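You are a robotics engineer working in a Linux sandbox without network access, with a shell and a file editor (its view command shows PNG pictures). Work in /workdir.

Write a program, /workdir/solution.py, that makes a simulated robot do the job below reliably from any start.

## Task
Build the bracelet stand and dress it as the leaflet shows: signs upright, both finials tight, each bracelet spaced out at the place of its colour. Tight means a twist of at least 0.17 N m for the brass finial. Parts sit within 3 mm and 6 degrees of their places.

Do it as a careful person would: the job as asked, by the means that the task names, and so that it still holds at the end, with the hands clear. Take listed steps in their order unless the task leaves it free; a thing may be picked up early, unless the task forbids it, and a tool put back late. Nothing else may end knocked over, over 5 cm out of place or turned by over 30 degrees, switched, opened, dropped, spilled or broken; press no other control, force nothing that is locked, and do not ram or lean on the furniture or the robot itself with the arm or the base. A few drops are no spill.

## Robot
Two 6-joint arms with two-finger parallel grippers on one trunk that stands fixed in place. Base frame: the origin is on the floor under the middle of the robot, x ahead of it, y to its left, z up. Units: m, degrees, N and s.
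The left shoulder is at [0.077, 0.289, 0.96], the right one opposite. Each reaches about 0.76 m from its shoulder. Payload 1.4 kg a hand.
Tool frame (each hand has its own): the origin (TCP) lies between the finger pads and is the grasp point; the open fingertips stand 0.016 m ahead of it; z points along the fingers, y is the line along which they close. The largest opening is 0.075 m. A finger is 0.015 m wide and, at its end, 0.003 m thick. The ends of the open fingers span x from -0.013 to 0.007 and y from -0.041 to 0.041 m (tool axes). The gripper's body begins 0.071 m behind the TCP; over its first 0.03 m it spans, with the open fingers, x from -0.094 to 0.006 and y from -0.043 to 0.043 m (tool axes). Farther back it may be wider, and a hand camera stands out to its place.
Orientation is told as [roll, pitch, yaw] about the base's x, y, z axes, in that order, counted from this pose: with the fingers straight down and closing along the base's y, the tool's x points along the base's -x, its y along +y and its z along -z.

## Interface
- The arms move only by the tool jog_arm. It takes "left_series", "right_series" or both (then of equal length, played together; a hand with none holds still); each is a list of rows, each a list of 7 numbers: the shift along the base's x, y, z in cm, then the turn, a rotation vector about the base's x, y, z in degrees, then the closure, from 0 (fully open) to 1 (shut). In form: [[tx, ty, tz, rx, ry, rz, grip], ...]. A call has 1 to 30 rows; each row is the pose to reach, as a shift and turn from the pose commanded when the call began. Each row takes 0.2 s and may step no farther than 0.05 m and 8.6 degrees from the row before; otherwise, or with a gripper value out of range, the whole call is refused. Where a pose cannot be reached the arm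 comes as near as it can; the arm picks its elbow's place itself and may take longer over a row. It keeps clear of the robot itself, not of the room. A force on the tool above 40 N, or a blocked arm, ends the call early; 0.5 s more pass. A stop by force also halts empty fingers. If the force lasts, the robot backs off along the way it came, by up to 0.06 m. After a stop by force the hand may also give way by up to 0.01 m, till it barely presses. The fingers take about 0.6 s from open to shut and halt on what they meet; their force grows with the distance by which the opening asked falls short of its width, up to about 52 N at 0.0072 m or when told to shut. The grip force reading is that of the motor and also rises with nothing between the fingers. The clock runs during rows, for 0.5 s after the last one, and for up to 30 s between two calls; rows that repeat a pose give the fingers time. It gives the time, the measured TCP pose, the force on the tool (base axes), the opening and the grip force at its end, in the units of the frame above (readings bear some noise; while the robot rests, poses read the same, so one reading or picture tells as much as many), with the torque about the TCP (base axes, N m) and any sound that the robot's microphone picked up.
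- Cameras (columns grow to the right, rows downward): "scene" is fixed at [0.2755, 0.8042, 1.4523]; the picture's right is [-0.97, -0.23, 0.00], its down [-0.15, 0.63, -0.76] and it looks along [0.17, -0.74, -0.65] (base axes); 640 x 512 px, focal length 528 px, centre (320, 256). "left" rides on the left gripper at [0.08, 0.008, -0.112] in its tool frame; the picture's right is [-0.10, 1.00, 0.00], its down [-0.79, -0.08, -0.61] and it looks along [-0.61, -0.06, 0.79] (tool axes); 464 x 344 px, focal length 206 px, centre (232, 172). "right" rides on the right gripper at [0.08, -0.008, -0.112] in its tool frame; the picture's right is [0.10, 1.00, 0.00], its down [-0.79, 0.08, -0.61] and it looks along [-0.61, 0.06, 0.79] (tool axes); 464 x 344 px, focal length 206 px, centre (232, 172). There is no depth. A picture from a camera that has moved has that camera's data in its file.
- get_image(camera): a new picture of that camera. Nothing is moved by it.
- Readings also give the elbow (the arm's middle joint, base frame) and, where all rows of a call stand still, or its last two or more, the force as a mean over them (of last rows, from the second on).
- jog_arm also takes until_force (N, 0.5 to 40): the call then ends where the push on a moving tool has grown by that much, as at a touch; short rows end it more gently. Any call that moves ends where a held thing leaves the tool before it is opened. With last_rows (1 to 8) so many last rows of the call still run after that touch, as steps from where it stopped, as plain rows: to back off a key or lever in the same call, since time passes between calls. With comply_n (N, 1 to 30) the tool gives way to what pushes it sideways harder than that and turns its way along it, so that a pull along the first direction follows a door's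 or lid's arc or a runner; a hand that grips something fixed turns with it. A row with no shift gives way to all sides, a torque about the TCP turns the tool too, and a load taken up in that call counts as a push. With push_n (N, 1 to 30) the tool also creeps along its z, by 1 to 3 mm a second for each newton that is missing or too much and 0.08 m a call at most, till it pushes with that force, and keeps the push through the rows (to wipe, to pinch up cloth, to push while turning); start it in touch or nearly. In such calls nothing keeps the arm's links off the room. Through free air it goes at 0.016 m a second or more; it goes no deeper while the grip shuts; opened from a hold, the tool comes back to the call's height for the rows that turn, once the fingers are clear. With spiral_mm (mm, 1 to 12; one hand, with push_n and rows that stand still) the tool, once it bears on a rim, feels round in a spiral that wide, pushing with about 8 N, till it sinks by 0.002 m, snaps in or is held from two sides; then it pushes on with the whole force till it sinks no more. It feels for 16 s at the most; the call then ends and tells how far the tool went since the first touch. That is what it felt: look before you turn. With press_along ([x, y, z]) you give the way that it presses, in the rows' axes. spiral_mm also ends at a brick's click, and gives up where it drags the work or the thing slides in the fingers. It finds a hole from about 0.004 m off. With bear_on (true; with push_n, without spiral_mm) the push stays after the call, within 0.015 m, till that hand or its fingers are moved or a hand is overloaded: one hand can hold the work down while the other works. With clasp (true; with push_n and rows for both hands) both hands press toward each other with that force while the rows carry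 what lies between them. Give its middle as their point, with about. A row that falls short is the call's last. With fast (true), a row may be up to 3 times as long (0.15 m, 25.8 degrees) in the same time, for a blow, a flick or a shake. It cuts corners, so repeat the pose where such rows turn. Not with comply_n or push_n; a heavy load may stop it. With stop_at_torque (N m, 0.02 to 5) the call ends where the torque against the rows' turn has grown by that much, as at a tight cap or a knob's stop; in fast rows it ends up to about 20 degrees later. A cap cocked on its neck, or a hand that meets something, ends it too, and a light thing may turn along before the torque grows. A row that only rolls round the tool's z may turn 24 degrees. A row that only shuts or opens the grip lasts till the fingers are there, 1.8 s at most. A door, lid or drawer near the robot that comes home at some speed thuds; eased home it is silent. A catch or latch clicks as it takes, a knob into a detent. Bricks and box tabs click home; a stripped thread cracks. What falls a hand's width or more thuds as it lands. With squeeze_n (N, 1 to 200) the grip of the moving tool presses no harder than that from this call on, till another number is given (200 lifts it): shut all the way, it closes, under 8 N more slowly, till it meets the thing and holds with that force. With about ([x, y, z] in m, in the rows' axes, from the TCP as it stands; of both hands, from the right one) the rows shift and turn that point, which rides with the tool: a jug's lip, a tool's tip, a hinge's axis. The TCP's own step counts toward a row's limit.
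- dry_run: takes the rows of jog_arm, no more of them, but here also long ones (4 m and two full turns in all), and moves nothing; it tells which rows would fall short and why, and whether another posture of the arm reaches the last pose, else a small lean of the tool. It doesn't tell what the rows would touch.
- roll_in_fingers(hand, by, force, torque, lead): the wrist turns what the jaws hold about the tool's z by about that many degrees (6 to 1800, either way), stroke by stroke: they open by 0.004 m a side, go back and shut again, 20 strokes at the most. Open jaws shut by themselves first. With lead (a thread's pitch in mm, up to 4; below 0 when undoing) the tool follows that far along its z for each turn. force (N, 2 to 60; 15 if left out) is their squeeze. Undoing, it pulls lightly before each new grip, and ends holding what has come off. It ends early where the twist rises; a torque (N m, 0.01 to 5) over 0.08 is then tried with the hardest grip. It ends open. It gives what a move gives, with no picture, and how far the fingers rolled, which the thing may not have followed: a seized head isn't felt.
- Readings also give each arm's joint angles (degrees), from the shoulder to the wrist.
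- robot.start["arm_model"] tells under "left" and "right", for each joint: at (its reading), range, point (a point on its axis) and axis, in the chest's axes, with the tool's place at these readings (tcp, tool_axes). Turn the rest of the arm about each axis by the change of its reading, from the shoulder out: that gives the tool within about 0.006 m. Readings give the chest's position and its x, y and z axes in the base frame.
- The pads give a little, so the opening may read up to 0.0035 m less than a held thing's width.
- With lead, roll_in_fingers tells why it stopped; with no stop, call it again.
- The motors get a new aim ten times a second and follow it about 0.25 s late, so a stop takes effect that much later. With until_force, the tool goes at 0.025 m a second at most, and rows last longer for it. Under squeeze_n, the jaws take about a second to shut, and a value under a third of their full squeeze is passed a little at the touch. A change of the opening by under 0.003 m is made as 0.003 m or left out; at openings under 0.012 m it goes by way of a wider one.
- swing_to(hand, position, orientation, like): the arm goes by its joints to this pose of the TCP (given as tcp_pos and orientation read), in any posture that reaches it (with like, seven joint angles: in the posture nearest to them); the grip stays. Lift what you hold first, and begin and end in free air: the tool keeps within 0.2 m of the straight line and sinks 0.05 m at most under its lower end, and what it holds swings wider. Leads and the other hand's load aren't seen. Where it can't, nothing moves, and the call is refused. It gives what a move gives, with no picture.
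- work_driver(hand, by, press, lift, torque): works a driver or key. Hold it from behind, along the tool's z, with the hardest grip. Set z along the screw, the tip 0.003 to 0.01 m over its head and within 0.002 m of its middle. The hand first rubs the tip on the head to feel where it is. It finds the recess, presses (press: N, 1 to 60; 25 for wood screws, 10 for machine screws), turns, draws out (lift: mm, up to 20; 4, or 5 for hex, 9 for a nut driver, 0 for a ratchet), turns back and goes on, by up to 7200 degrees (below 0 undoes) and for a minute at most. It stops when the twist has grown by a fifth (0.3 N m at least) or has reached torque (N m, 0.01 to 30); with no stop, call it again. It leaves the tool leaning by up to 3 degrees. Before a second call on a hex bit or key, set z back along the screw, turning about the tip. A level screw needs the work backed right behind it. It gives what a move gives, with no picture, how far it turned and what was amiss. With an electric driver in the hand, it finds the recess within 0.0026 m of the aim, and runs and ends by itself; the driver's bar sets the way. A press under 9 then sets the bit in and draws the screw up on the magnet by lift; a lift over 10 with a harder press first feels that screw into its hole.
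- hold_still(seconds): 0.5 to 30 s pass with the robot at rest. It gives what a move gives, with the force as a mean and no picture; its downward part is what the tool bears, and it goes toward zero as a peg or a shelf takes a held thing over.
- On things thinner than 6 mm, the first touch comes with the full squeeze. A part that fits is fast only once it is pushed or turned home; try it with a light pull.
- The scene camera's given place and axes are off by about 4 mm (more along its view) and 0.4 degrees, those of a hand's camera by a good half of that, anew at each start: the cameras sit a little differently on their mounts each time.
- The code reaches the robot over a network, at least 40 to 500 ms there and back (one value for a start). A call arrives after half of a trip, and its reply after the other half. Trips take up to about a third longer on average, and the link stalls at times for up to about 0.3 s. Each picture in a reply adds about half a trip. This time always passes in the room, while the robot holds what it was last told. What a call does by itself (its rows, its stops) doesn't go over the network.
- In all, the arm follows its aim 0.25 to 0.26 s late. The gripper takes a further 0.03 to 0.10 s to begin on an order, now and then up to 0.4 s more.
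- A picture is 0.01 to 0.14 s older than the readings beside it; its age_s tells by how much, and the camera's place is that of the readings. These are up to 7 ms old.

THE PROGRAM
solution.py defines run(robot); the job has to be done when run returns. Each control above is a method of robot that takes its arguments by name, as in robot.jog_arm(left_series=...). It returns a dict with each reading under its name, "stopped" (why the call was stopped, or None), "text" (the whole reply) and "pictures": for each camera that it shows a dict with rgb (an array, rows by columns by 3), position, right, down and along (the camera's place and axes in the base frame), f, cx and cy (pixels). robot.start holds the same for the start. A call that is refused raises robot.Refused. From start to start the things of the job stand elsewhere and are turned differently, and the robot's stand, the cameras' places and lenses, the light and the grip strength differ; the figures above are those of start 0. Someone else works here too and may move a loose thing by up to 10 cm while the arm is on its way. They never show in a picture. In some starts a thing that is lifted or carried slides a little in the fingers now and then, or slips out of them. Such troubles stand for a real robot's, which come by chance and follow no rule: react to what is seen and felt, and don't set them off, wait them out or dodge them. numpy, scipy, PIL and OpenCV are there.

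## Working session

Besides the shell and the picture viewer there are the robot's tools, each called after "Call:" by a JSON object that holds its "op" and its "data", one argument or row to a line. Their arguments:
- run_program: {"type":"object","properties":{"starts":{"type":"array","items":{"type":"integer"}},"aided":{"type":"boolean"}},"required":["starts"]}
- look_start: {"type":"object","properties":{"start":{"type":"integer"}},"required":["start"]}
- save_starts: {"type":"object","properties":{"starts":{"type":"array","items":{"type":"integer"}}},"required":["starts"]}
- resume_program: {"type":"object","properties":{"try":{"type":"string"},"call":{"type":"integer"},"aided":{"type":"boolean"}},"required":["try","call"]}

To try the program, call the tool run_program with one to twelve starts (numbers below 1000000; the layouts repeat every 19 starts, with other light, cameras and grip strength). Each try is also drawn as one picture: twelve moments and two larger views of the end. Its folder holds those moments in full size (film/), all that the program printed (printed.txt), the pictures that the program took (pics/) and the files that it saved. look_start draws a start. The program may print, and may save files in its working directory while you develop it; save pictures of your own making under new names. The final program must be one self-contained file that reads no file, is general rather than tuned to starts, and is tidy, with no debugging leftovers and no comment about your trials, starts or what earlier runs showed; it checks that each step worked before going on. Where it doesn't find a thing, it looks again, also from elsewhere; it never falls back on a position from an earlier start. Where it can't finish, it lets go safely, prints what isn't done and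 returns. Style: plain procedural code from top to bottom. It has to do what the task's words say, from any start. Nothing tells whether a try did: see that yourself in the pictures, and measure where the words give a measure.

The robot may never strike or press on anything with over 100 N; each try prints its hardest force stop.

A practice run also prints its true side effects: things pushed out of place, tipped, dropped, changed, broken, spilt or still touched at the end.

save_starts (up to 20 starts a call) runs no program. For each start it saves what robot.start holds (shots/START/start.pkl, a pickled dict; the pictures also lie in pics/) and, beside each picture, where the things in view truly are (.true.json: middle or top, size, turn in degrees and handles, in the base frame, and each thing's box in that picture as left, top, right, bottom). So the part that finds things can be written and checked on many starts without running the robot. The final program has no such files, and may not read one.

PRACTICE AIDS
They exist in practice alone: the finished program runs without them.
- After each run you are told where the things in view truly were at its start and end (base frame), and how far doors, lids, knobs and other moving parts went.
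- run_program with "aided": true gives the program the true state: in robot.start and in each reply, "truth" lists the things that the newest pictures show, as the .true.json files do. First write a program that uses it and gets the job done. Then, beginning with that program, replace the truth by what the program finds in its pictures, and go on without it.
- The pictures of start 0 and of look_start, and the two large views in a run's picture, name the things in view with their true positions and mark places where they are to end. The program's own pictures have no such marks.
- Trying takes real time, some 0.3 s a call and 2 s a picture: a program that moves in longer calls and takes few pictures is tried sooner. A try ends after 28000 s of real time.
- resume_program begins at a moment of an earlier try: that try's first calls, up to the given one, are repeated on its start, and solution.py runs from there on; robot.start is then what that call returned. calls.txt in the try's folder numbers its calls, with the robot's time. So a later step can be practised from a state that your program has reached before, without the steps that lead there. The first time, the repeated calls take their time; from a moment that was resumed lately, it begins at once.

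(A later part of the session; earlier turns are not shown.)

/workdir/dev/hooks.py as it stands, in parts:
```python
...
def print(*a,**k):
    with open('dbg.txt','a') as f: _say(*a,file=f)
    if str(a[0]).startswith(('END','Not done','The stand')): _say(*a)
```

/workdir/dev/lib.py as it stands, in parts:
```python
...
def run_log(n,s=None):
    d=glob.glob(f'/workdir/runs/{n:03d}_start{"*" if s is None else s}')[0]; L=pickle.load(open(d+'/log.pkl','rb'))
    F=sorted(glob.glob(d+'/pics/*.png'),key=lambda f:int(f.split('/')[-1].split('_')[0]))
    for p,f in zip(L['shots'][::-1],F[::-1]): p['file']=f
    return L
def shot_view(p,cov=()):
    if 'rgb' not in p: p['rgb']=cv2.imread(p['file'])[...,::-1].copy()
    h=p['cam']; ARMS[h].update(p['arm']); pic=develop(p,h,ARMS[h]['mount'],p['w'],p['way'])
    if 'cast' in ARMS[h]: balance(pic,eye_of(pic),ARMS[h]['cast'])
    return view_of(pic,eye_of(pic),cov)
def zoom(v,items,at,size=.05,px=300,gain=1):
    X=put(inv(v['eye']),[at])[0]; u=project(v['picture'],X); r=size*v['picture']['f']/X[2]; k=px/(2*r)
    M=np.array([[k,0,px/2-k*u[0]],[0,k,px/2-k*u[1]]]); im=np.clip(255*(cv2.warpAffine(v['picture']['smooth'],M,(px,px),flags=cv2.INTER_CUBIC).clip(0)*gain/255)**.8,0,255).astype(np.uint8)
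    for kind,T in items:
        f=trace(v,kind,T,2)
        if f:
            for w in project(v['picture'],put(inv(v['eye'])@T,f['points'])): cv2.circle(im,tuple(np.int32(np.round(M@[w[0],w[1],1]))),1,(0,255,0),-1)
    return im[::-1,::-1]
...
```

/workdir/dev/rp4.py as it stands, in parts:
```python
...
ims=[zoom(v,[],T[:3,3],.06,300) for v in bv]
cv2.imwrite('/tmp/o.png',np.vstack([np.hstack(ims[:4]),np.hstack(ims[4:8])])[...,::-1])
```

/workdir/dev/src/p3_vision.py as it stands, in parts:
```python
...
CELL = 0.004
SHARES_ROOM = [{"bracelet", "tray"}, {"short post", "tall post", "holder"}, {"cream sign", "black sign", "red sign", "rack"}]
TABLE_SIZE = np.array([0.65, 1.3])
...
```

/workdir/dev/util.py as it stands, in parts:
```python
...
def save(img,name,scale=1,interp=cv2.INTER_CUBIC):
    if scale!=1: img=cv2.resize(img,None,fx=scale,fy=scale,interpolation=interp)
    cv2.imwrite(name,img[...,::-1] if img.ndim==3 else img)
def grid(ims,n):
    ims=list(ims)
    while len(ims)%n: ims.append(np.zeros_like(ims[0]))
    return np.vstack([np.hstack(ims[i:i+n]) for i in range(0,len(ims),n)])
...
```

```bash
cd /workdir/dev && sed -n 1,222p src/p3_vision.py
```

```text
# ---------------------------------------------------------------- pictures

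def colour_tables():
    """For each colour bin: how much likelier each material is than the background, and which dye it shows."""
    bins = np.stack(np.meshgrid(*[low + (np.arange(n) + 0.5) * step for low, step, n in COLOUR_BINS], indexing="ij"), -1)
    bins, model = bins.reshape(-1, 1, 3), np.array(list(MATERIALS.values()))
    spread = np.sqrt(model[:, 3:] ** 2 + (np.array([0.015, 0.02, 0]) * (0.7 - np.minimum(bins[..., 2:], 0))) ** 2)
    likely = np.exp(-0.5 * (((bins - model[:, :3]) / spread) ** 2).sum(-1)) / spread.prod(-1) + 1
    verdicts = np.clip(np.log(2 * likely / (likely.mean(1) + likely[:, 0])[:, None]) / 1.5, -1, 1)
    paper, laced = verdicts[:, MATERIAL["paper"]], verdicts[:, MATERIAL["laced"]]
    plain = verdicts[:, [MATERIAL[name] for name in ("walnut", "oak", "velvet")]].max(1)
    tints, rays = bins[:, 0, :2] - LACE, np.array(list(HUES.values())) - LACE
    dyes = (unit(tints) @ unit(rays).T > 0.95) & ((np.linalg.norm(tints, axis=1) > 0.3) & (plain < 0.3))[:, None]
    laced[:] = np.max([2 * dyes.any(1) - 1, laced, 0.5 * paper], 0)
    unlike = np.maximum(np.linalg.norm(bins[:, 0, :2] - MATERIALS["velvet"][:2], axis=1) / 0.07 - 1.8, bins[:, 0, 2] / 0.25 + 1.8)
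    return np.c_[verdicts, np.clip(unlike, -1, 1)].astype(np.float32), dyes


LACE = (0.12, -0.17)
HUES = {"teal": (-1.0, 0.08), "blue": (-0.4, 0.6), "purple": (0.43, 0.55), "red": (0.85, -0.02),
        "orange": (0.75, -0.52), "yellow": (0.22, -1.1), "green": (-0.6, -0.6)}
COLOUR_BINS = [(-1.0, 0.025, 104), (-1.5, 0.03, 84), (-3.0, 0.25, 14)]
COLOUR_TABLE, DYE_TABLE = colour_tables()


def project(picture, X):
    return X[..., :2] / np.maximum(X[..., 2:], 1e-3) * picture["f"] + picture["centre"]


def in_sight(picture, X, pixels):
    """Whether points fall on a part of the picture that the gripper leaves free, and their places in it."""
    rows, columns = picture["free"].shape
    u = np.clip(pixels[..., 0] + 0.5, 0, columns - 1).astype(np.int32)
    v = np.clip(pixels[..., 1] + 0.5, 0, rows - 1).astype(np.int32)
    place = v * columns + u
    return picture["free"].ravel()[place] & (X[..., 2] > 0.02), place


def gripper_pieces(width):
    """Corners of convex pieces (tool frame) that cover the fingers and the gripper's body."""
    tip = np.array([[5, 0, 15], [-10, 0, 15], [5, 3, 15], [5, 8, -12], [-26, 0, -8], [5, 0, -30]]) / 1000
    root = np.array([[5, 8, -12], [5, 24, -50], [5, 0, -60], [5, 14, -70], [-26, 0, -8], [-48, 0, -29], [-92, 0, -48]]) / 1000
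    body = np.array([[x, y, z] for x, z in ((7, -64), (7, -95), (-94, -50), (-94, -95)) for y in (-44, 44)]) / 1000
    return [(piece + [0, width / 2, 0]) * [1, side, 1] for piece in (tip, root) for side in (-1, 1)] + [body]


def develop(shot, hand, mount, width, way):
    """A picture made ready for fitting: colour bins, edge directions and the part that the gripper leaves free."""
    seen_from = pose(Rotation.from_matrix(np.array([shot["right"], shot["down"], shot["along"]]).T).as_matrix(), shot["position"])
    smooth = cv2.GaussianBlur(shot["rgb"].astype(np.float32), (0, 0), 0.6)
    picture = {"hand": hand, "q": inverse(hand, seen_from @ inv(CAMERA_MOUNT[hand])), "way": way, "width": width,
               "smooth": np.round(smooth).astype(np.uint8), "f": shot["f"], "centre": np.array([shot["cx"], shot["cy"]]) - 0.5}
    free = np.zeros(smooth.shape[:2], np.uint8)
    free[3:-3, 3:-3] = 1
    for piece in gripper_pieces(width):
        outline = cv2.convexHull(np.round(project(picture, put(inv(mount), piece))).astype(np.int32))
        cv2.fillPoly(free, [outline], 0)
        cv2.polylines(free, [outline], True, 0, 5)
    picture["free"] = free > 0
    shade = np.log(smooth + 12)
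    du, dv = cv2.Sobel(shade, cv2.CV_32F, 1, 0) / 8, cv2.Sobel(shade, cv2.CV_32F, 0, 1) / 8
    uu, vv, uv = [cv2.GaussianBlur(product.sum(-1), (0, 0), 1.3) for product in (du * du, dv * dv, du * dv)]
    picture["grain"] = np.float16(np.stack([uu - vv, 2 * uv], -1) / (uu + vv + 0.004)[..., None]).reshape(-1, 2)
    return picture


def tints_of(picture, places=slice(None)):
    """Log red/green, log blue/green and log brightness of pixels."""
    shade = np.log(picture["smooth"].reshape(-1, 3)[places] + np.float32(12))
    return shade @ np.float32([[1, 0, 1 / 3], [-1, -1, 1 / 3], [0, 1, 1 / 3]])


def table_pixels(picture, eye):
    """Tints of the pixels that look at the stretch of table in front of the robot."""
    x, y = np.meshgrid(np.arange(0.3, 0.72, 0.01), np.arange(-0.5, 0.6, 0.01))
    X = put(inv(eye), np.stack([x.ravel(), y.ravel(), np.full(x.size, TABLE_Z)], -1))
    seen, place = in_sight(picture, X, project(picture, X))
    return tints_of(picture, place[seen])


def balance(picture, eye, cast):
    """Refer the colours to those of the table top, and bin them."""
    tints = table_pixels(picture, eye)
    tints = tints[np.abs(tints[:, :2] - cast[:2]).max(1) < 0.06]
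    level = np.percentile(tints[:, 2], 75) if len(tints) > 150 else cast[2]
    tints = (tints_of(picture) - np.float32([cast[0], cast[1], level])).T
    index = [np.clip((tint - low) / step, 0, n - 1).astype(int) for tint, (low, step, n) in zip(tints, COLOUR_BINS)]
    picture["bins"] = np.ravel_multi_index(index, [n for _, _, n in COLOUR_BINS]).astype(np.int32)


# ---------------------------------------------------------------- fitting shapes to pictures

def first_hit(eye, ways, frames, halves):
    """How far along each way from the eye it meets each box, in lengths of that way."""
    back = inv(frames)
    start, ways = put(back, [eye]), ways @ np.swapaxes(back[:, :3, :3], 1, 2) + 1e-12
    a, b = (-halves[:, None] - start) / ways, (halves[:, None] - start) / ways
    meet, leave = np.minimum(a, b).max(-1), np.maximum(a, b).min(-1)
    return np.where((meet < leave) & (meet > 0), meet, np.inf)


def view_of(picture, eye, known=()):
    """A picture with its camera's pose, and the depth at which known things (kind, pose) cover it."""
    view = {"picture": picture, "eye": eye, "depth": np.full(picture["free"].size, 9, np.float16)}
    for kind, T in known:
        cover(view, kind, T)
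    return view


def cover(view, kind, T):
    picture = view["picture"]
    depth = view["depth"].reshape(picture["free"].shape)
    for frame, half in zip(inv(view["eye"]) @ T @ SHAPES[kind]["frames"], SHAPES[kind]["cores"] + 0.001):
        corners = put(frame, CORNERS * half)
        pixels = np.clip(project(picture, corners), 0, depth.shape[::-1])
        (u0, v0), (u1, v1) = pixels.min(0).astype(int), np.ceil(pixels.max(0)).astype(int)
        if corners[:, 2].max() > 0 and u1 > u0 and v1 > v0:
            flat = (np.stack(np.meshgrid(np.arange(u0, u1, 2), np.arange(v0, v1, 2)), -1) + 0.5 - picture["centre"]) / picture["f"]
            hits = first_hit(np.zeros(3), np.insert(flat.reshape(-1, 2), 2, 1, 1), frame[None], half[None]).reshape(flat.shape[:2])
            depth[v0:v1, u0:u1] = np.minimum(depth[v0:v1, u0:u1], hits.repeat(2, 0).repeat(2, 1)[:v1 - v0, :u1 - u0])


def edges_in_view(view, T, edges):
    """Pixels and normals of edge samples at poses T in the camera, and which are outlines or creases in sight."""
    picture = view["picture"]
    X, turn = put(T, edges[:, :3]), np.swapaxes(T[..., :3, :3], -1, -2)
    eye = inv(T)[..., None, :3, 3]
    sight = unit(edges[:, :3] - eye)
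    a, b = (sight * edges[:, 6:9]).sum(-1), (sight * edges[:, 9:12]).sum(-1)
    pixels, along = project(picture, X), edges[:, 3:6] @ turn
    normal = unit((along[..., :2] * X[..., 2:] - X[..., :2] * along[..., 2:])[..., ::-1] * [1, -1])
    seen, place = in_sight(picture, X, pixels)
    seen &= view["depth"][place] > X[..., 2] - 0.004
    outline = seen & np.where(edges[:, 12] > 0, a * b < 0, (np.minimum(a, b) < -0.1) & ((a * b < 0) | (a == b)))
    crease = seen & ~outline & (edges[:, 12] == 0) & (np.maximum(a, b) < 0)
    return pixels, normal, place, outline, crease


def likeness(kind, poses, views, samples=120):
    """How well a shape at each pose fits the colours and edges of the views (-1 to 1), and how much of it is seen."""
    skin, edges = SHAPES[kind]["skin"][:samples], SHAPES[kind]["edges"][:2 * samples]
    sums = np.zeros((4, len(poses)))
    for view in views:
        picture, cameras = view["picture"], inv(view["eye"]) @ poses
        ahead = np.nonzero(cameras[:, 2, 3] > 0.3 * np.linalg.norm(cameras[:, :3, 3], axis=1))[0]
        for some in np.array_split(ahead, len(ahead) // 1000 + 1):
            T = cameras[some]
            X = put(T, skin[:, :3])
            seen, place = in_sight(picture, X, project(picture, X))
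            facing = -(unit(X) * (skin[:, 3:6] @ np.swapaxes(T[:, :3, :3], 1, 2))).sum(-1)
            near = 1 / np.maximum(np.linalg.norm(T[:, :3, 3], axis=1), 0.3) ** 2
            weight = seen * np.maximum(facing, 0) * (view["depth"][place] > X[..., 2] - 0.004)
            sums[0, some] += near * (weight * COLOUR_TABLE[picture["bins"][place], skin[:, 6].astype(int)]).sum(1)
            sums[1, some] += near * weight.sum(1)
            _, normal, place, outline, _ = edges_in_view(view, T, edges)
            grain = picture["grain"][place]
            agree = grain[..., 0] * (normal[..., 0] ** 2 - normal[..., 1] ** 2) + grain[..., 1] * 2 * normal.prod(-1)
            sums[2, some] += near * (outline * agree).sum(1)
            sums[3, some] += near * outline.sum(1)
    doubt = 0.25 * len(skin)
    return sums[0] / (sums[1] + doubt), sums[2] / (sums[3] + doubt)


def trace(view, kind, T, reach):
    """Look across each visible edge sample for the nearest clear edge in the picture."""
    picture, form = view["picture"], SHAPES[kind]
    edges = form["edges"]
    pixels, normal, _, outline, crease = edges_in_view(view, inv(view["eye"]) @ T, edges)
    seen = np.nonzero(outline | crease & (reach < 4))[0]
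    eye = (inv(T) @ view["eye"])[:3, 3]
    seen = seen[(first_hit(eye, edges[seen, :3] - eye, form["frames"], form["cores"]) > 0.995).all(0)]
    if not len(seen):
        return None
    pixels, normal, steps = pixels[seen], normal[seen], np.arange(-reach - 1, reach + 1.01, 0.5)
    profile = np.float32(0)
    for aside in (-1.2, 0, 1.2):
        where = (pixels[:, None] + normal[:, None] * steps[:, None] + aside * normal[:, None, ::-1] * [1, -1]).astype(np.float32)
        strip = cv2.remap(picture["smooth"], where[..., 0], where[..., 1], cv2.INTER_LINEAR, borderMode=cv2.BORDER_REPLICATE)
        profile = profile + strip / 3
    slope = np.linalg.norm(profile[:, 2:] - profile[:, :-2], axis=-1)
    before, peak, after, steps = slope[:, :-2], slope[:, 1:-1], slope[:, 2:], steps[2:-2]
    strength = peak / (profile[:, 2:-2].mean(-1) + 25) * ((peak >= before) & (peak >= after))
    best = (np.sqrt(strength) * np.exp(-0.5 * (steps / (0.8 * reach)) ** 2)).argmax(1)
    a, b, c, strength = [array[np.arange(len(best)), best] for array in (before, peak, after, strength)]
    offset = steps[best] + 0.5 * np.clip(0.5 * (a - c) / (a - 2 * b + c - 1e-6), -0.5, 0.5)
    return {"points": edges[seen, :3], "pixels": pixels + normal * offset[:, None], "normal": normal, "which": seen,
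            "weight": np.clip((strength - 0.04) / 0.2, 0, 1) * np.where(outline[seen], 1, 0.4), "outline": outline[seen]}


def refine(kind, start, views, spread, reach=4, axes=None, guess=None):
    """Fit a shape's pose to the edges in the views. The pose may leave the start by the spread (3 mm, 3 degrees)
    in the given axes. Gives the pose, the share of outline found, its number of samples and the fit's information."""
    axes = pose(p=start[:3, 3]) if axes is None else axes
    stiffness = np.diag((np.array(spread, float) * np.repeat([0.001, np.pi / 180], 3)) ** -2.0)
    T, reaches = start if guess is None else guess, [reach * 0.62 ** k for k in range(8) if reach * 0.62 ** k > 2.2] + [2, 2]
    for reach in reaches:
        traces = [(view, trace(view, kind, T, reach)) for view in views]
        traces = [(view, found) for view, found in traces if found]
        if not traces:
            return start, 0.0, 0, np.zeros((6, 6))
        scale = max(0.35 * reach - 0.1, 0.6)
        for _ in range(3):
            information, pull, misses = np.zeros((6, 6)), np.zeros(6), []
            for view, found in traces:
                camera = inv(view["eye"]) @ axes
                local = put(inv(axes) @ T, found["points"])
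                X, normal = put(camera, local), found["normal"]
                miss = ((found["pixels"] - project(view["picture"], X)) * normal).sum(1)
                slope = np.c_[normal, -(normal * X[:, :2]).sum(1) / X[:, 2]] * view["picture"]["f"] / X[:, 2:] @ camera[:3, :3]
                J = np.c_[slope, np.cross(local, slope)]
                weight = found["weight"] / (1 + (miss / scale) ** 2) ** 2 / (2 * scale) ** 2
                information += J.T @ (J * weight[:, None])
                pull += J.T @ (weight * miss)
                misses.append(((np.abs(miss) < 1) & (found["weight"] > 0.1))[found["outline"]])
            off = inv(axes) @ T @ inv(start) @ axes
            step = np.linalg.solve(information + stiffness, pull - stiffness @ np.r_[off[:3, 3], np.radians(turn_of(off))])
            T = axes @ pose(rot(np.degrees(step[3:])), step[:3]) @ inv(axes) @ T
    hits = np.concatenate(misses)
    return T, hits.sum() / (len(hits) + 3), len(hits), information
```

```bash
cd /workdir/dev && export OMP_NUM_THREADS=1 OPENBLAS_NUM_THREADS=1 && rm -f /tmp/o.png && python - <<'E'
from lib import *
L=run_log(69,146); ims=[]
for i in [63,64,70,71,75,76,77,78,79]:
    p=L['shots'][i]; v=shot_view(p); t=p['things']['cream sign']
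    im=np.ascontiguousarray(zoom(v,[],t['pose'][:3,3],.09,440)); cv2.putText(im,'%d %s'%(i,p['cam']),(3,14),0,.5,(255,0,0)); ims.append(im)
    if i in (63,75,76): print(i,t['pose'].round(4),t['rest'],t['state'])
save(grid(ims,3),'/tmp/o.png')
E
sed -n 283,450p src/p3_vision.py
```

```text
63 [[ 0.9998  0.0193 -0.0035  0.5624]
 [-0.0193  0.9998 -0.0004 -0.1402]
 [ 0.0035  0.0004  1.      0.773 ]
 [ 0.      0.      0.      1.    ]] upright loose
75 [[ 0.9998  0.0193 -0.0035  0.5624]
 [-0.0193  0.9998 -0.0004 -0.1402]
 [ 0.0035  0.0004  1.      0.773 ]
 [ 0.      0.      0.      1.    ]] upright loose
76 [[ 0.9998  0.0193 -0.0035  0.5624]
 [-0.0193  0.9998 -0.0004 -0.1402]
 [ 0.0035  0.0004  1.      0.773 ]
 [ 0.      0.      0.      1.    ]] upright guessed
    axes = pose(p=T[:3, 3]) if axes is None else axes
    return axes @ nudge(steps) @ inv(axes) @ T


def best_views(views, T, count=5):
    """The views that show a place from nearest and with least in the way."""
    merits = []
    for view in views:
        X = put(inv(view["eye"]), T[:3, 3] + CORNERS * 0.02)
        seen, place = in_sight(view["picture"], X, project(view["picture"], X))
        merits.append((seen & (view["depth"][place] > X[:, 2] - 0.03)).mean() / np.linalg.norm(X[0]) ** 2)
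    return [views[k] for k in np.argsort(merits)[::-1][:count] if merits[k] > 0]


def settle_on(kind, T, views, spread):
    """Search about a pose, then fit the edges. Gives the pose and its merit."""
    for part in (1, 0.4):
        poses = scatter(T, part * np.array(spread), 120)
        T = poses[np.argmax(sum(likeness(kind, poses, views, 60)))]
    T, found, _, _ = refine(kind, T, views, np.maximum(spread, 0.3), 3)
    colour, edge = likeness(kind, T[None], views, 200)
    return T, float(found + colour[0] + 2 * edge[0]) / 4


def closeness(kind, T, views):
    """How closely clear edges and the right colours lie where a thing at this pose would show them (up to 1).
    Edges that run across the picture count as much as those that run up it."""
    marks, counts = np.zeros(2), np.ones(2)
    for view in views:
        if found := trace(view, kind, T, 2):
            miss = ((found["pixels"] - project(view["picture"], put(inv(view["eye"]) @ T, found["points"]))) * found["normal"]).sum(1)
            shares = found["outline"][:, None] * found["normal"] ** 2
            marks, counts = marks + (np.sqrt(found["weight"]) * np.exp(-(miss / 0.7) ** 2)) @ shares, counts + shares.sum(0)
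    return float(0.75 * (marks / counts).mean() + 0.25 * likeness(kind, T[None], views, 200)[0][0])


def track(kind, start, views, spread, axes=None, trust=0.08):
    """Fit a thing that is seen from near by: where it should be, unless a pose about there fits clearly better."""
    poses = scatter(start, spread, 400, axes)
    guesses = [start, start, *poses[np.argsort(-sum(likeness(kind, poses, views, 60)))[:3]]]
    fits = [refine(kind, start, views, spread, reach, axes, guess)[0] for guess, reach in zip(guesses, (3, 8, 5, 5, 5))]
    merits = np.array([closeness(kind, T, views) for T in fits])
    best = np.argmax(merits + [trust, 0, 0, 0, 0])
    return fits[best], merits[best]


def carrier_of(thing):
    """The base for a part that is fitted, the tray for a bracelet that stands in one, else None."""
    if thing["state"] == "placed":
        return "base"
    trays = [name for name in STOCK["tray"][1] if name in THINGS and thing["kind"] == "bracelet" and thing["rest"] == "upright"]
    return next((name for name in trays if (np.abs(inv(THINGS[name]["pose"]) @ thing["pose"])[:2, 3] < [0.1, 0.03]).all()), None)


def riders(name):
    """The parts that go along when a thing is moved."""
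    return [other for other, thing in THINGS.items() if carrier_of(thing) == name]


def is_vacant(kind, poses, hollow=()):
    """Whether a thing could be at each pose, given those that are known; it may reach into those named as hollow."""
    mates = [other for group in SHARES_ROOM if kind in group for other in group - {kind}]
    skip = [name for name, thing in THINGS.items() if thing["kind"] in mates or thing["state"] in ("held", "guessed")] + riders(kind)
    others = [thing for name, thing in THINGS.items() if name not in skip]
    apart = np.linalg.norm(poses[..., None, :3, 3] - [other["pose"][:3, 3] for other in others], axis=-1)
    least = [0.1 if kind == other["kind"] == "tray" else min(0.02, SHAPES[kind]["radius"]) for other in others]
    return (thing_room(kind, poses, ["table", *skip, *hollow]) > -0.005) & (apart > least).all(-1)


def try_poses(kind, rest, poses, scores, views, tries):
    """Fit the most promising of these poses. Gives (merit, rest, pose) for each."""
    radius, found, taken = SHAPES[kind]["radius"], [], []
    slack, turn = max(4, 40 * radius), np.clip(0.25 / radius, 2.5, 10)
    spread = [slack, slack, 2 if rest == "upright" and kind not in ("tray", "base", "finial", "collar") else 0, 0, 0, turn]
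    poses = poses[np.argsort(-scores)[:200]]
    for T in poses[is_vacant(kind, poses)]:
        if len(taken) < tries and all(gap(T, other)[0] > 0.0045 * slack for other in taken):
            taken.append(T)
            T, merit = settle_on(kind, T, best_views(views, T), spread)
            found.append((merit, rest, T))
    return found


def set_down(thing):
    """Put a thing at the height at which it rests; a bracelet stands higher in a tray than on the table."""
    T, height = thing["pose"], RESTS[thing["kind"]][thing["rest"]][0][2, 3]
    if (thing["kind"], thing["rest"]) == ("bracelet", "upright"):
        height = 0.038 if carrier_of(thing) else 0.0325
    thing["pose"] = moved(T, (TABLE_Z + height - T[2, 3]) * AXES[2])


def floor_at(places):
    """The height of what a thing would lie on at each place."""
    heights = np.full(len(places), TABLE_Z)
    for thing in THINGS.values():
        if thing["kind"] in ("base", "tray", "rack", "holder") and thing["state"] != "guessed":
            half = SHAPES[thing["kind"]]["solids"][1][0]
            over = (np.abs(put(inv(thing["pose"]), places)[:, :2]) < half[:2]).all(1)
            heights[over] = (thing["pose"] @ SHAPES[thing["kind"]]["middle"])[2, 3] + half[2]
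    return heights


def scan(kind, rest, views, centre, reach):
    """Every pose near one place in which a thing lies in one way, also on top of other things, and how well each fits."""
    steps, resting = spaced(reach, max(0.005, 0.06 * SHAPES[kind]["radius"])), RESTS[kind][rest][0]
    places = np.array([[centre[0] + x, centre[1] + y, TABLE_Z] for x in steps for y in steps if np.hypot(x, y) <= reach])
    places = np.unique(np.vstack([places, np.c_[places[:, :2], floor_at(places)]]), axis=0)
    resting = moved(resting, middle_of(kind, resting) * [-1, -1, 0])
    poses = np.vstack([moved(spin(z=yaw) @ resting, places) for yaw in yaws_for(kind, rest)])
    return poses, sum(likeness(kind, poses, best_views(views, pose(p=centre), 4), 30))


def search(kind, views, rests, centre, reach):
    """Likely poses of a kind of thing near one place."""
    return [entry for rest in rests for entry in try_poses(kind, rest, *scan(kind, rest, views, centre, reach), views, 3)]


def find(kind, views, rests, tries=6):
    """The same anywhere on the table. A lying bracelet shows little colour from above, so every place is tried for it."""
    grid, found = chart(views, TABLE[0] - 0.05, TABLE[1]), []
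    for rest in rests:
        poses = hunches(kind, rest, grid, 300)
        if (kind, rest) == ("bracelet", "lying"):
            x, y = [np.arange(low + 0.05, high, 0.1) for low, high in TABLE.T]
            tiles = [scan(kind, rest, views, (u, v, TABLE_Z), 0.07) for u in x for v in y]
            poses = np.vstack([poses] + [near[np.argsort(-scores)[:4]] for near, scores in tiles])
        found += try_poses(kind, rest, poses, sum(likeness(kind, poses, views, 60)), views, tries)
    return found


def middle_of(kind, T):
    return (T @ SHAPES[kind]["middle"])[..., :3, 3]


def fit_freely(kind, T, views):
    """Search widely about a pose, for a thing that leans on another. Gives the pose and its merit."""
    turn = np.clip(0.9 / SHAPES[kind]["radius"], 7, 28)
    for part in (1, 1, 0.6, 0.35):
        poses = scatter(T, part * np.array([9, 9, 7, turn, turn, turn]), 500, pose(spin(z=100 * part)[:3, :3], middle_of(kind, T)))
        T = poses[np.argmax(sum(likeness(kind, poses, views, 60)))]
    return settle_on(kind, T, views, [2, 2, 2, turn / 5, turn / 5, turn / 5])


def print_up(T, views):
    """A sign's pose, turned in its plane so that its print lies in the upper half."""
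    y, z = np.meshgrid(spaced(0.023, 0.001), spaced(0.023, 0.001))
    points, toward = np.c_[np.zeros(y.size), y.ravel(), z.ravel()], np.zeros(3)
    for view in views:
        X = put(inv(view["eye"]) @ T, points)
        seen, place = in_sight(view["picture"], X, project(view["picture"], X))
        shade = tints_of(view["picture"], place)[:, 2].reshape(y.shape)
        detail = np.abs(shade - cv2.GaussianBlur(shade, (0, 0), 2.5)).ravel()
        toward += (detail - detail.mean()) @ points * (seen & (view["depth"][place] > X[:, 2] - 0.004)).mean() ** 4
    return T @ max(turns(0, 90), key=lambda turn: turn[:3, 2] @ toward)


def hues_of(T, views):
    """For a bracelet, the share of its outside that shows each colour; white is the lack of any."""
    skin, dyes = SHAPES["bracelet"]["skin"], [np.zeros((20, len(HUES)))]
    skin = skin[skin[:, 6] == MATERIAL["laced"]]
    for view in best_views(views, T, 8):
        camera = inv(view["eye"]) @ T
        X = put(camera, skin[:, :3])
        seen, place = in_sight(view["picture"], X, project(view["picture"], X))
        seen &= (view["depth"][place] > X[:, 2] - 0.006) & ((unit(X) * (skin[:, 3:6] @ camera[:3, :3].T)).sum(1) < -0.2)
        dyes.append(DYE_TABLE[view["picture"]["bins"][place[seen]]])
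    shares = np.sqrt(np.vstack(dyes).mean(0))
    return dict(zip([*HUES, "white"], [*shares, 0.45 - shares.max()]))
```

View /tmp/o.png

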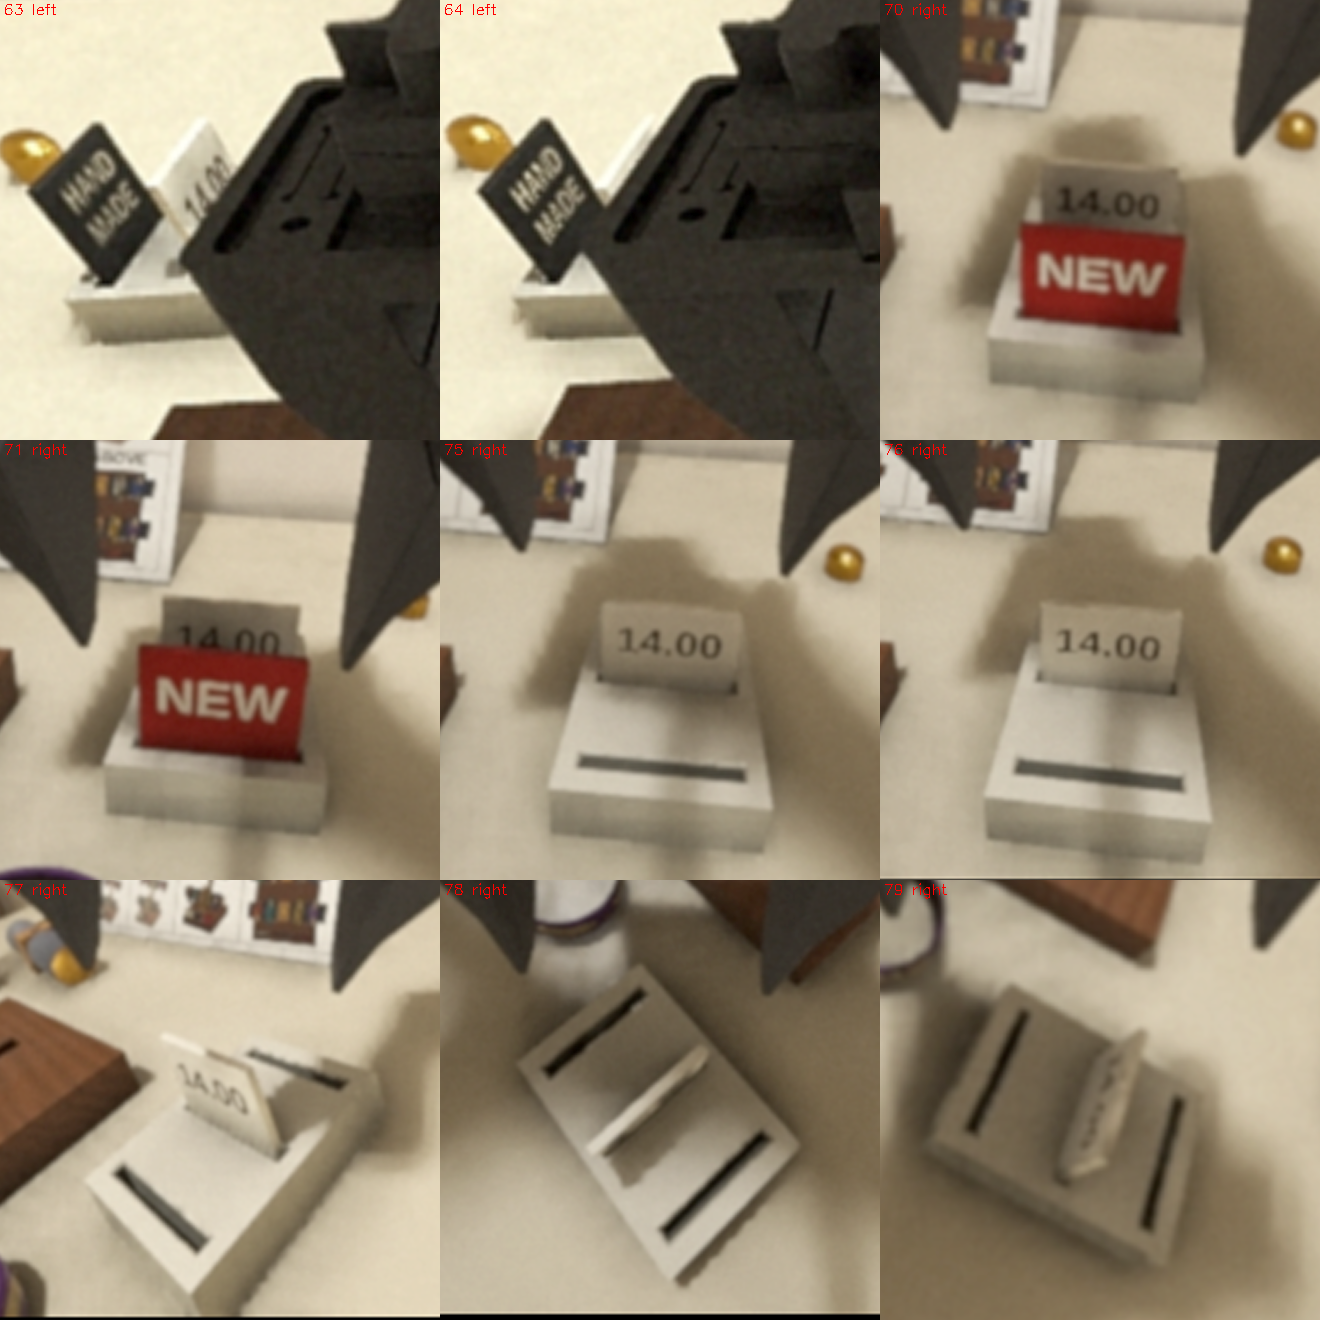

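```bash
cd /workdir/dev && sed -n 1,80p src/p7_look.py; sed -n 104,240p src/p7_look.py
```

```text
# ---------------------------------------------------------------- looking round

# Tool poses of the left hand (mirrored for the right) from which the whole table is seen: x, y, z, heading, tilt, lean.
SURVEY = np.array([(0.25, 0.52, 1.0, 0, 2, 0), (0.25, 0.28, 1.0, 0, 2, 0), (0.25, 0.05, 1.0, 0, 4, 0), (0.42, 0.07, 1.03, 0, 22, 0),
                   (0.42, 0.32, 1.03, 0, 15, 0), (0.42, 0.55, 1.03, 0, 20, 0), (0.56, 0.42, 1.04, -15, 38, 0),
                   (0.52, 0.2, 1.03, -75, 25, -20), (0.4, 0.2, 1.03, -90, 25, -10), (0.3, 0.15, 1.03, -50, 20, 0),
                   (0.36, 0.0, 1.03, 20, 25, 20), (0.3, 0.12, 1.06, 0, 35, 0), (0.45, 0.3, 1.03, 70, 10, 20)])
# For each kind that is searched for: the merit that a find needs, and the names of its things.
STOCK = {"leaflet": (0.1, ["leaflet"]), "bar": (0.4, ["bar 1", "bar 2"]), "tall post": (0.35, ["tall post"]),
         "red sign": (0.4, ["red sign"]), "tray": (0.3, ["tray 1", "tray 2"]), "collar": (0.45, ["collar 1", "collar 2"]),
         "finial": (0.5, ["finial 1", "finial 2"]), "bracelet": (0.42, [f"bracelet {k}" for k in range(8)])}
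# Finds that aren't clear enough: their share of the needed merit, the kind, the way it lies and the pose.
LEADS = []
REST_POSE = (0.17, 0.52, 1.05, 55, 10, 0)
OUTLOOKS = np.array([downward(heading, tilt, lean) for heading in range(-135, 136, 15)
                     for tilt in range(-15, 61, 15) for lean in (-25, 0, 25)])


def posture(hand, x, y, z, heading, tilt, lean):
    s = SIDE[hand]
    return inverse(hand, moved(downward(s * heading, tilt, s * lean), [x, s * y, z]))


def make_way(robot, hand):
    """Send the other arm to its resting place."""
    rest = posture(OTHER[hand], *REST_POSE)
    if np.abs(ARMS[OTHER[hand]]["q"] - rest).max() > 5:
        travel(robot, OTHER[hand], rest)


def approach(robot, hand, opening, T):
    """Bring the empty hand to a pose with its fingers at an opening, which is set where nothing is in their way."""
    make_way(robot, hand)
    rooms = [arm_room(hand, ARMS[hand]["q"], width) for width in np.linspace(ARMS[hand]["width"], opening, 8)]
    if min(rooms) < min(0.012, rooms[0] - 0.002):
        make_way(robot, OTHER[hand])
    grip(robot, hand, opening)
    travel(robot, hand, joints_for(hand, T))


def covers(*without):
    return [(thing["kind"], thing["pose"]) for name, thing in THINGS.items()
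            if name not in without and thing["state"] not in ("held", "guessed")]


def look_at(robot, hand, point, distance, earlier=(), without=(), across=(0, 0, 0)):
    """A view of a point from about that far, across a given axis and from another side than the earlier views;
    None if there is no such place."""
    camera = camera_on(hand)
    sight = put(camera, [[0, -0.35 * distance, 0.94 * distance]])
    tools = moved(OUTLOOKS, point - put(OUTLOOKS, sight)[:, 0])
    q, eyes = joints_for(hand, tools), (tools @ camera)[:, :3, 3]
    sides = unit(eyes - point)
    cost = strain(q) + np.abs(q - ARMS[hand]["q"]).max(1) / 120 + 2 * (sides[:, 2] - 0.85) ** 2 + 12 * (sides @ across) ** 4
    for view in earlier:
        cost = cost + 3 * np.exp(-((sides - unit(view["eye"][:3, 3] - point)) ** 2).sum(1) / 0.25)
    unseen = [name for name, thing in THINGS.items() if name in without or thing["state"] == "guessed"]
    for k in np.argsort(cost)[:min(120, np.isfinite(cost).sum())]:
        ray = np.linspace(eyes[k], point + 0.05 * sides[k], 20)
        if load_room(hand, q[k]) > 0.025 and room_round(ray, 0.0, unseen) > 0.008:
            make_way(robot, hand)
            travel(robot, hand, q[k])
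            picture = snap(robot, hand)
            return view_of(picture, eye_of(picture), covers(*without))
    return None


def circle(robot, hand, point, distance, count, without=()):
    """Views of a point from several sides."""
    views = []
    for _ in range(count):
        views += filter(None, [look_at(robot, hand, point, distance, views, without)])
    return views


def nearer_hand(point):
    return "left" if point[1] > 0 else "right"



def enter(name, kind, T, views, rest="upright", state="loose"):
    THINGS[name] = {"kind": kind, "pose": T, "rest": rest, "state": state, "tried": [], "missed": []}
    for view in views:
        cover(view, kind, T)


def missing(kind):
    return [name for name in STOCK[kind][1] if name not in THINGS]


def pockets():
    """The poses in which bracelets stand in the trays."""
    return [THINGS[name]["pose"] @ shift(x=x / 1000, z=0.03) for name in STOCK["tray"][1] if name in THINGS for x in POCKET_X]


def could_be_new(kind, T):
    """Whether a missing thing could be at a pose. Bracelets are laid out apart, and touch a tray only in its pockets."""
    if kind == "bracelet":
        crowded = any(gap(T, thing["pose"])[0] < 0.04 for thing in THINGS.values() if thing["kind"] == kind)
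        in_tray = thing_room(kind, T, ["table", *set(THINGS) - set(STOCK["tray"][1])]) < -0.005
        if crowded or in_tray and all(gap(T, P)[0] > 0.012 for P in pockets()):
            return False
    return is_vacant(kind, T)


def accept(kind, found, views, extra=0.0):
    """Enter the clearest of these finds as things that were missing, and keep the doubtful ones as leads.
    Tells whether any was entered."""
    before, needed = missing(kind), STOCK[kind][0]
    for merit, rest, T in sorted(found, key=lambda entry: -entry[0]):
        if missing(kind) and merit > needed / 2 and could_be_new(kind, T):
            if merit >= needed + extra:
                enter(missing(kind)[0], kind, T, views, rest)
            else:
                LEADS.append((merit / needed, kind, rest, T))
    return missing(kind) != before


def polish(kind, first, views):
    """Search once more about a find, with more views and mostly along its length. Gives the better of the two finds."""
    size, (_, rest, T) = 1000 * np.ptp(SHAPES[kind]["edges"][:, :2], axis=0), first
    spread, near = np.r_[3 + size ** 2 / 2500, 0, 0, 0, min(500 / size.max(), 15)], best_views(views, T, 16)
    for part in (1, 1, 0.4, 0.15):
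        poses = scatter(T, part * spread, 250, pose(rot([0, 0, yaw_of(T)]), T[:3, 3]))
        T = poses[np.argmax(sum(likeness(kind, poses, near, 60)))]
    T, merit = settle_on(kind, T, best_views(views, T), [1.5, 1.5, 0.5, 0, 0, 1])
    return max(first, (merit, rest, T), key=lambda entry: entry[0] + sum(likeness(kind, entry[2][None], near))[0] / 2)


def gather(kind, views):
    if missing(kind):
        found = sorted(find(kind, views, ["upright"]), key=lambda entry: -entry[0])
        accept(kind, [polish(kind, entry, views) for entry in found[:2 * len(missing(kind)) + 1]], views)


def gather_bracelets(views):
    """Bracelets lie or stand on the table, or stand in the pockets of the trays."""
    if missing("bracelet"):
        accept("bracelet", find("bracelet", views, ["upright", "lying"], 12), views, 0.1)
    gather("tray", views)
    while missing("bracelet") and (poses := pockets()):
        found = try_poses("bracelet", "upright", np.array(poses), np.zeros(len(poses)), views, len(poses))
        if not accept("bracelet", found, views, -0.1):
            break


def gather_signs(views):
    """The red sign is the easiest to see; the others stand in the rack's other slots."""
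    gather("red sign", views)
    if "red sign" in THINGS and "rack" not in THINGS:
        red = THINGS["red sign"]["pose"]
        red = THINGS["red sign"]["pose"] = red @ spin(z=180 * (red[0, 0] < 0))
        slots = [red @ shift(x=0.04 * k) for k in range(-2, 3)]
        fits = {kind: [settle_on(kind, T, best_views(views, T), [1.5, 1.5, 0.5, 0, 0, 1]) for T in slots]
                for kind in ("cream sign", "black sign")}
        orders = [(i, j) for i in range(5) for j in range(5) if len({i, j, 2}) == 3 and np.ptp([i, j, 2]) == 2]
        i, j = max(orders, key=lambda order: fits["cream sign"][order[0]][1] + fits["black sign"][order[1]][1])
        enter("cream sign", "cream sign", fits["cream sign"][i][0], views)
        enter("black sign", "black sign", fits["black sign"][j][0], views)
        enter("rack", "rack", slots[(i + j + 2) // 3] @ shift(z=-0.022), views, state="fixed")


def gather_posts(views):
    """The tall post is the easier to see; the short one stands next to it in the holder."""
    gather("tall post", views)
    if "tall post" in THINGS and "holder" not in THINGS:
        tall = THINGS["tall post"]["pose"]
        poses = np.array([tall @ spin(z=yaw) @ shift(y=0.06) for yaw in range(0, 360, 3)])
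        T = poses[np.argmax(sum(likeness("short post", poses, best_views(views, tall @ shift(z=0.06), 12))))]
        THINGS["tall post"]["pose"] = T @ shift(y=-0.06)
        enter("short post", "short post", T, views)
        enter("holder", "holder", T @ shift(y=-0.03, z=0.009), views, state="fixed")


def gather_tall(views):
    gather("leaflet", views)
    gather_posts(views)
    gather("bar", views)
    if "leaflet" in THINGS and "holder" in THINGS:
        THINGS["unknown"]["kind"] = "low clutter"


def gather_all(views):
    gather_tall(views)
    gather_signs(views)
    gather_bracelets(views)
    gather("collar", views)
    gather("finial", views)
    for kind, rest in (("bracelet", "lying"), ("finial", "upright"), ("collar", "upright"), ("bracelet", "upright")):
        if missing(kind):
            spots = odd_spots(views)[:60 // len(yaws_for(kind, rest)) + 6]
            accept(kind, [entry for spot in spots for entry in search(kind, views, [rest], spot, 0.045)], views, 0.05)
    gather("tray", views)


def follow_up(robot, views, kinds, visited, leniency):
    """Look from near by at the best leads, and then at the places where something unknown lies."""
    leads = [(middle_of(kind, T), kind, rest) for _, kind, rest, T in sorted(LEADS, key=lambda entry: -entry[0]) if could_be_new(kind, T)]
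    for places in (leads, [(spot, None, None) for spot in odd_spots(views)]):
        limit = len(visited) + 3
        for spot, kind, rest in places:
            fresh = all(np.linalg.norm(spot - other) > 0.03 for other in visited)
            if fresh and len(visited) < limit and any(map(missing, [kind] if kind else kinds)):
                visited.append(spot)
                near = circle(robot, nearer_hand(spot), spot, 0.24, 3) or circle(robot, nearer_hand(spot), spot, 0.4, 3)
                views += near
                dbg("follow", kind, rest, spot, len(near))
                if kind and near:
                    accept(kind, search(kind, views, [rest], spot, 0.03), views, -leniency)


def take_stock(robot, views, gatherer, kinds):
    """Gather things of these kinds from the views, and take more views as long as any is missing."""
    visited = []
    for leniency in (0, 0, 0, 0.06, 0.12):
```

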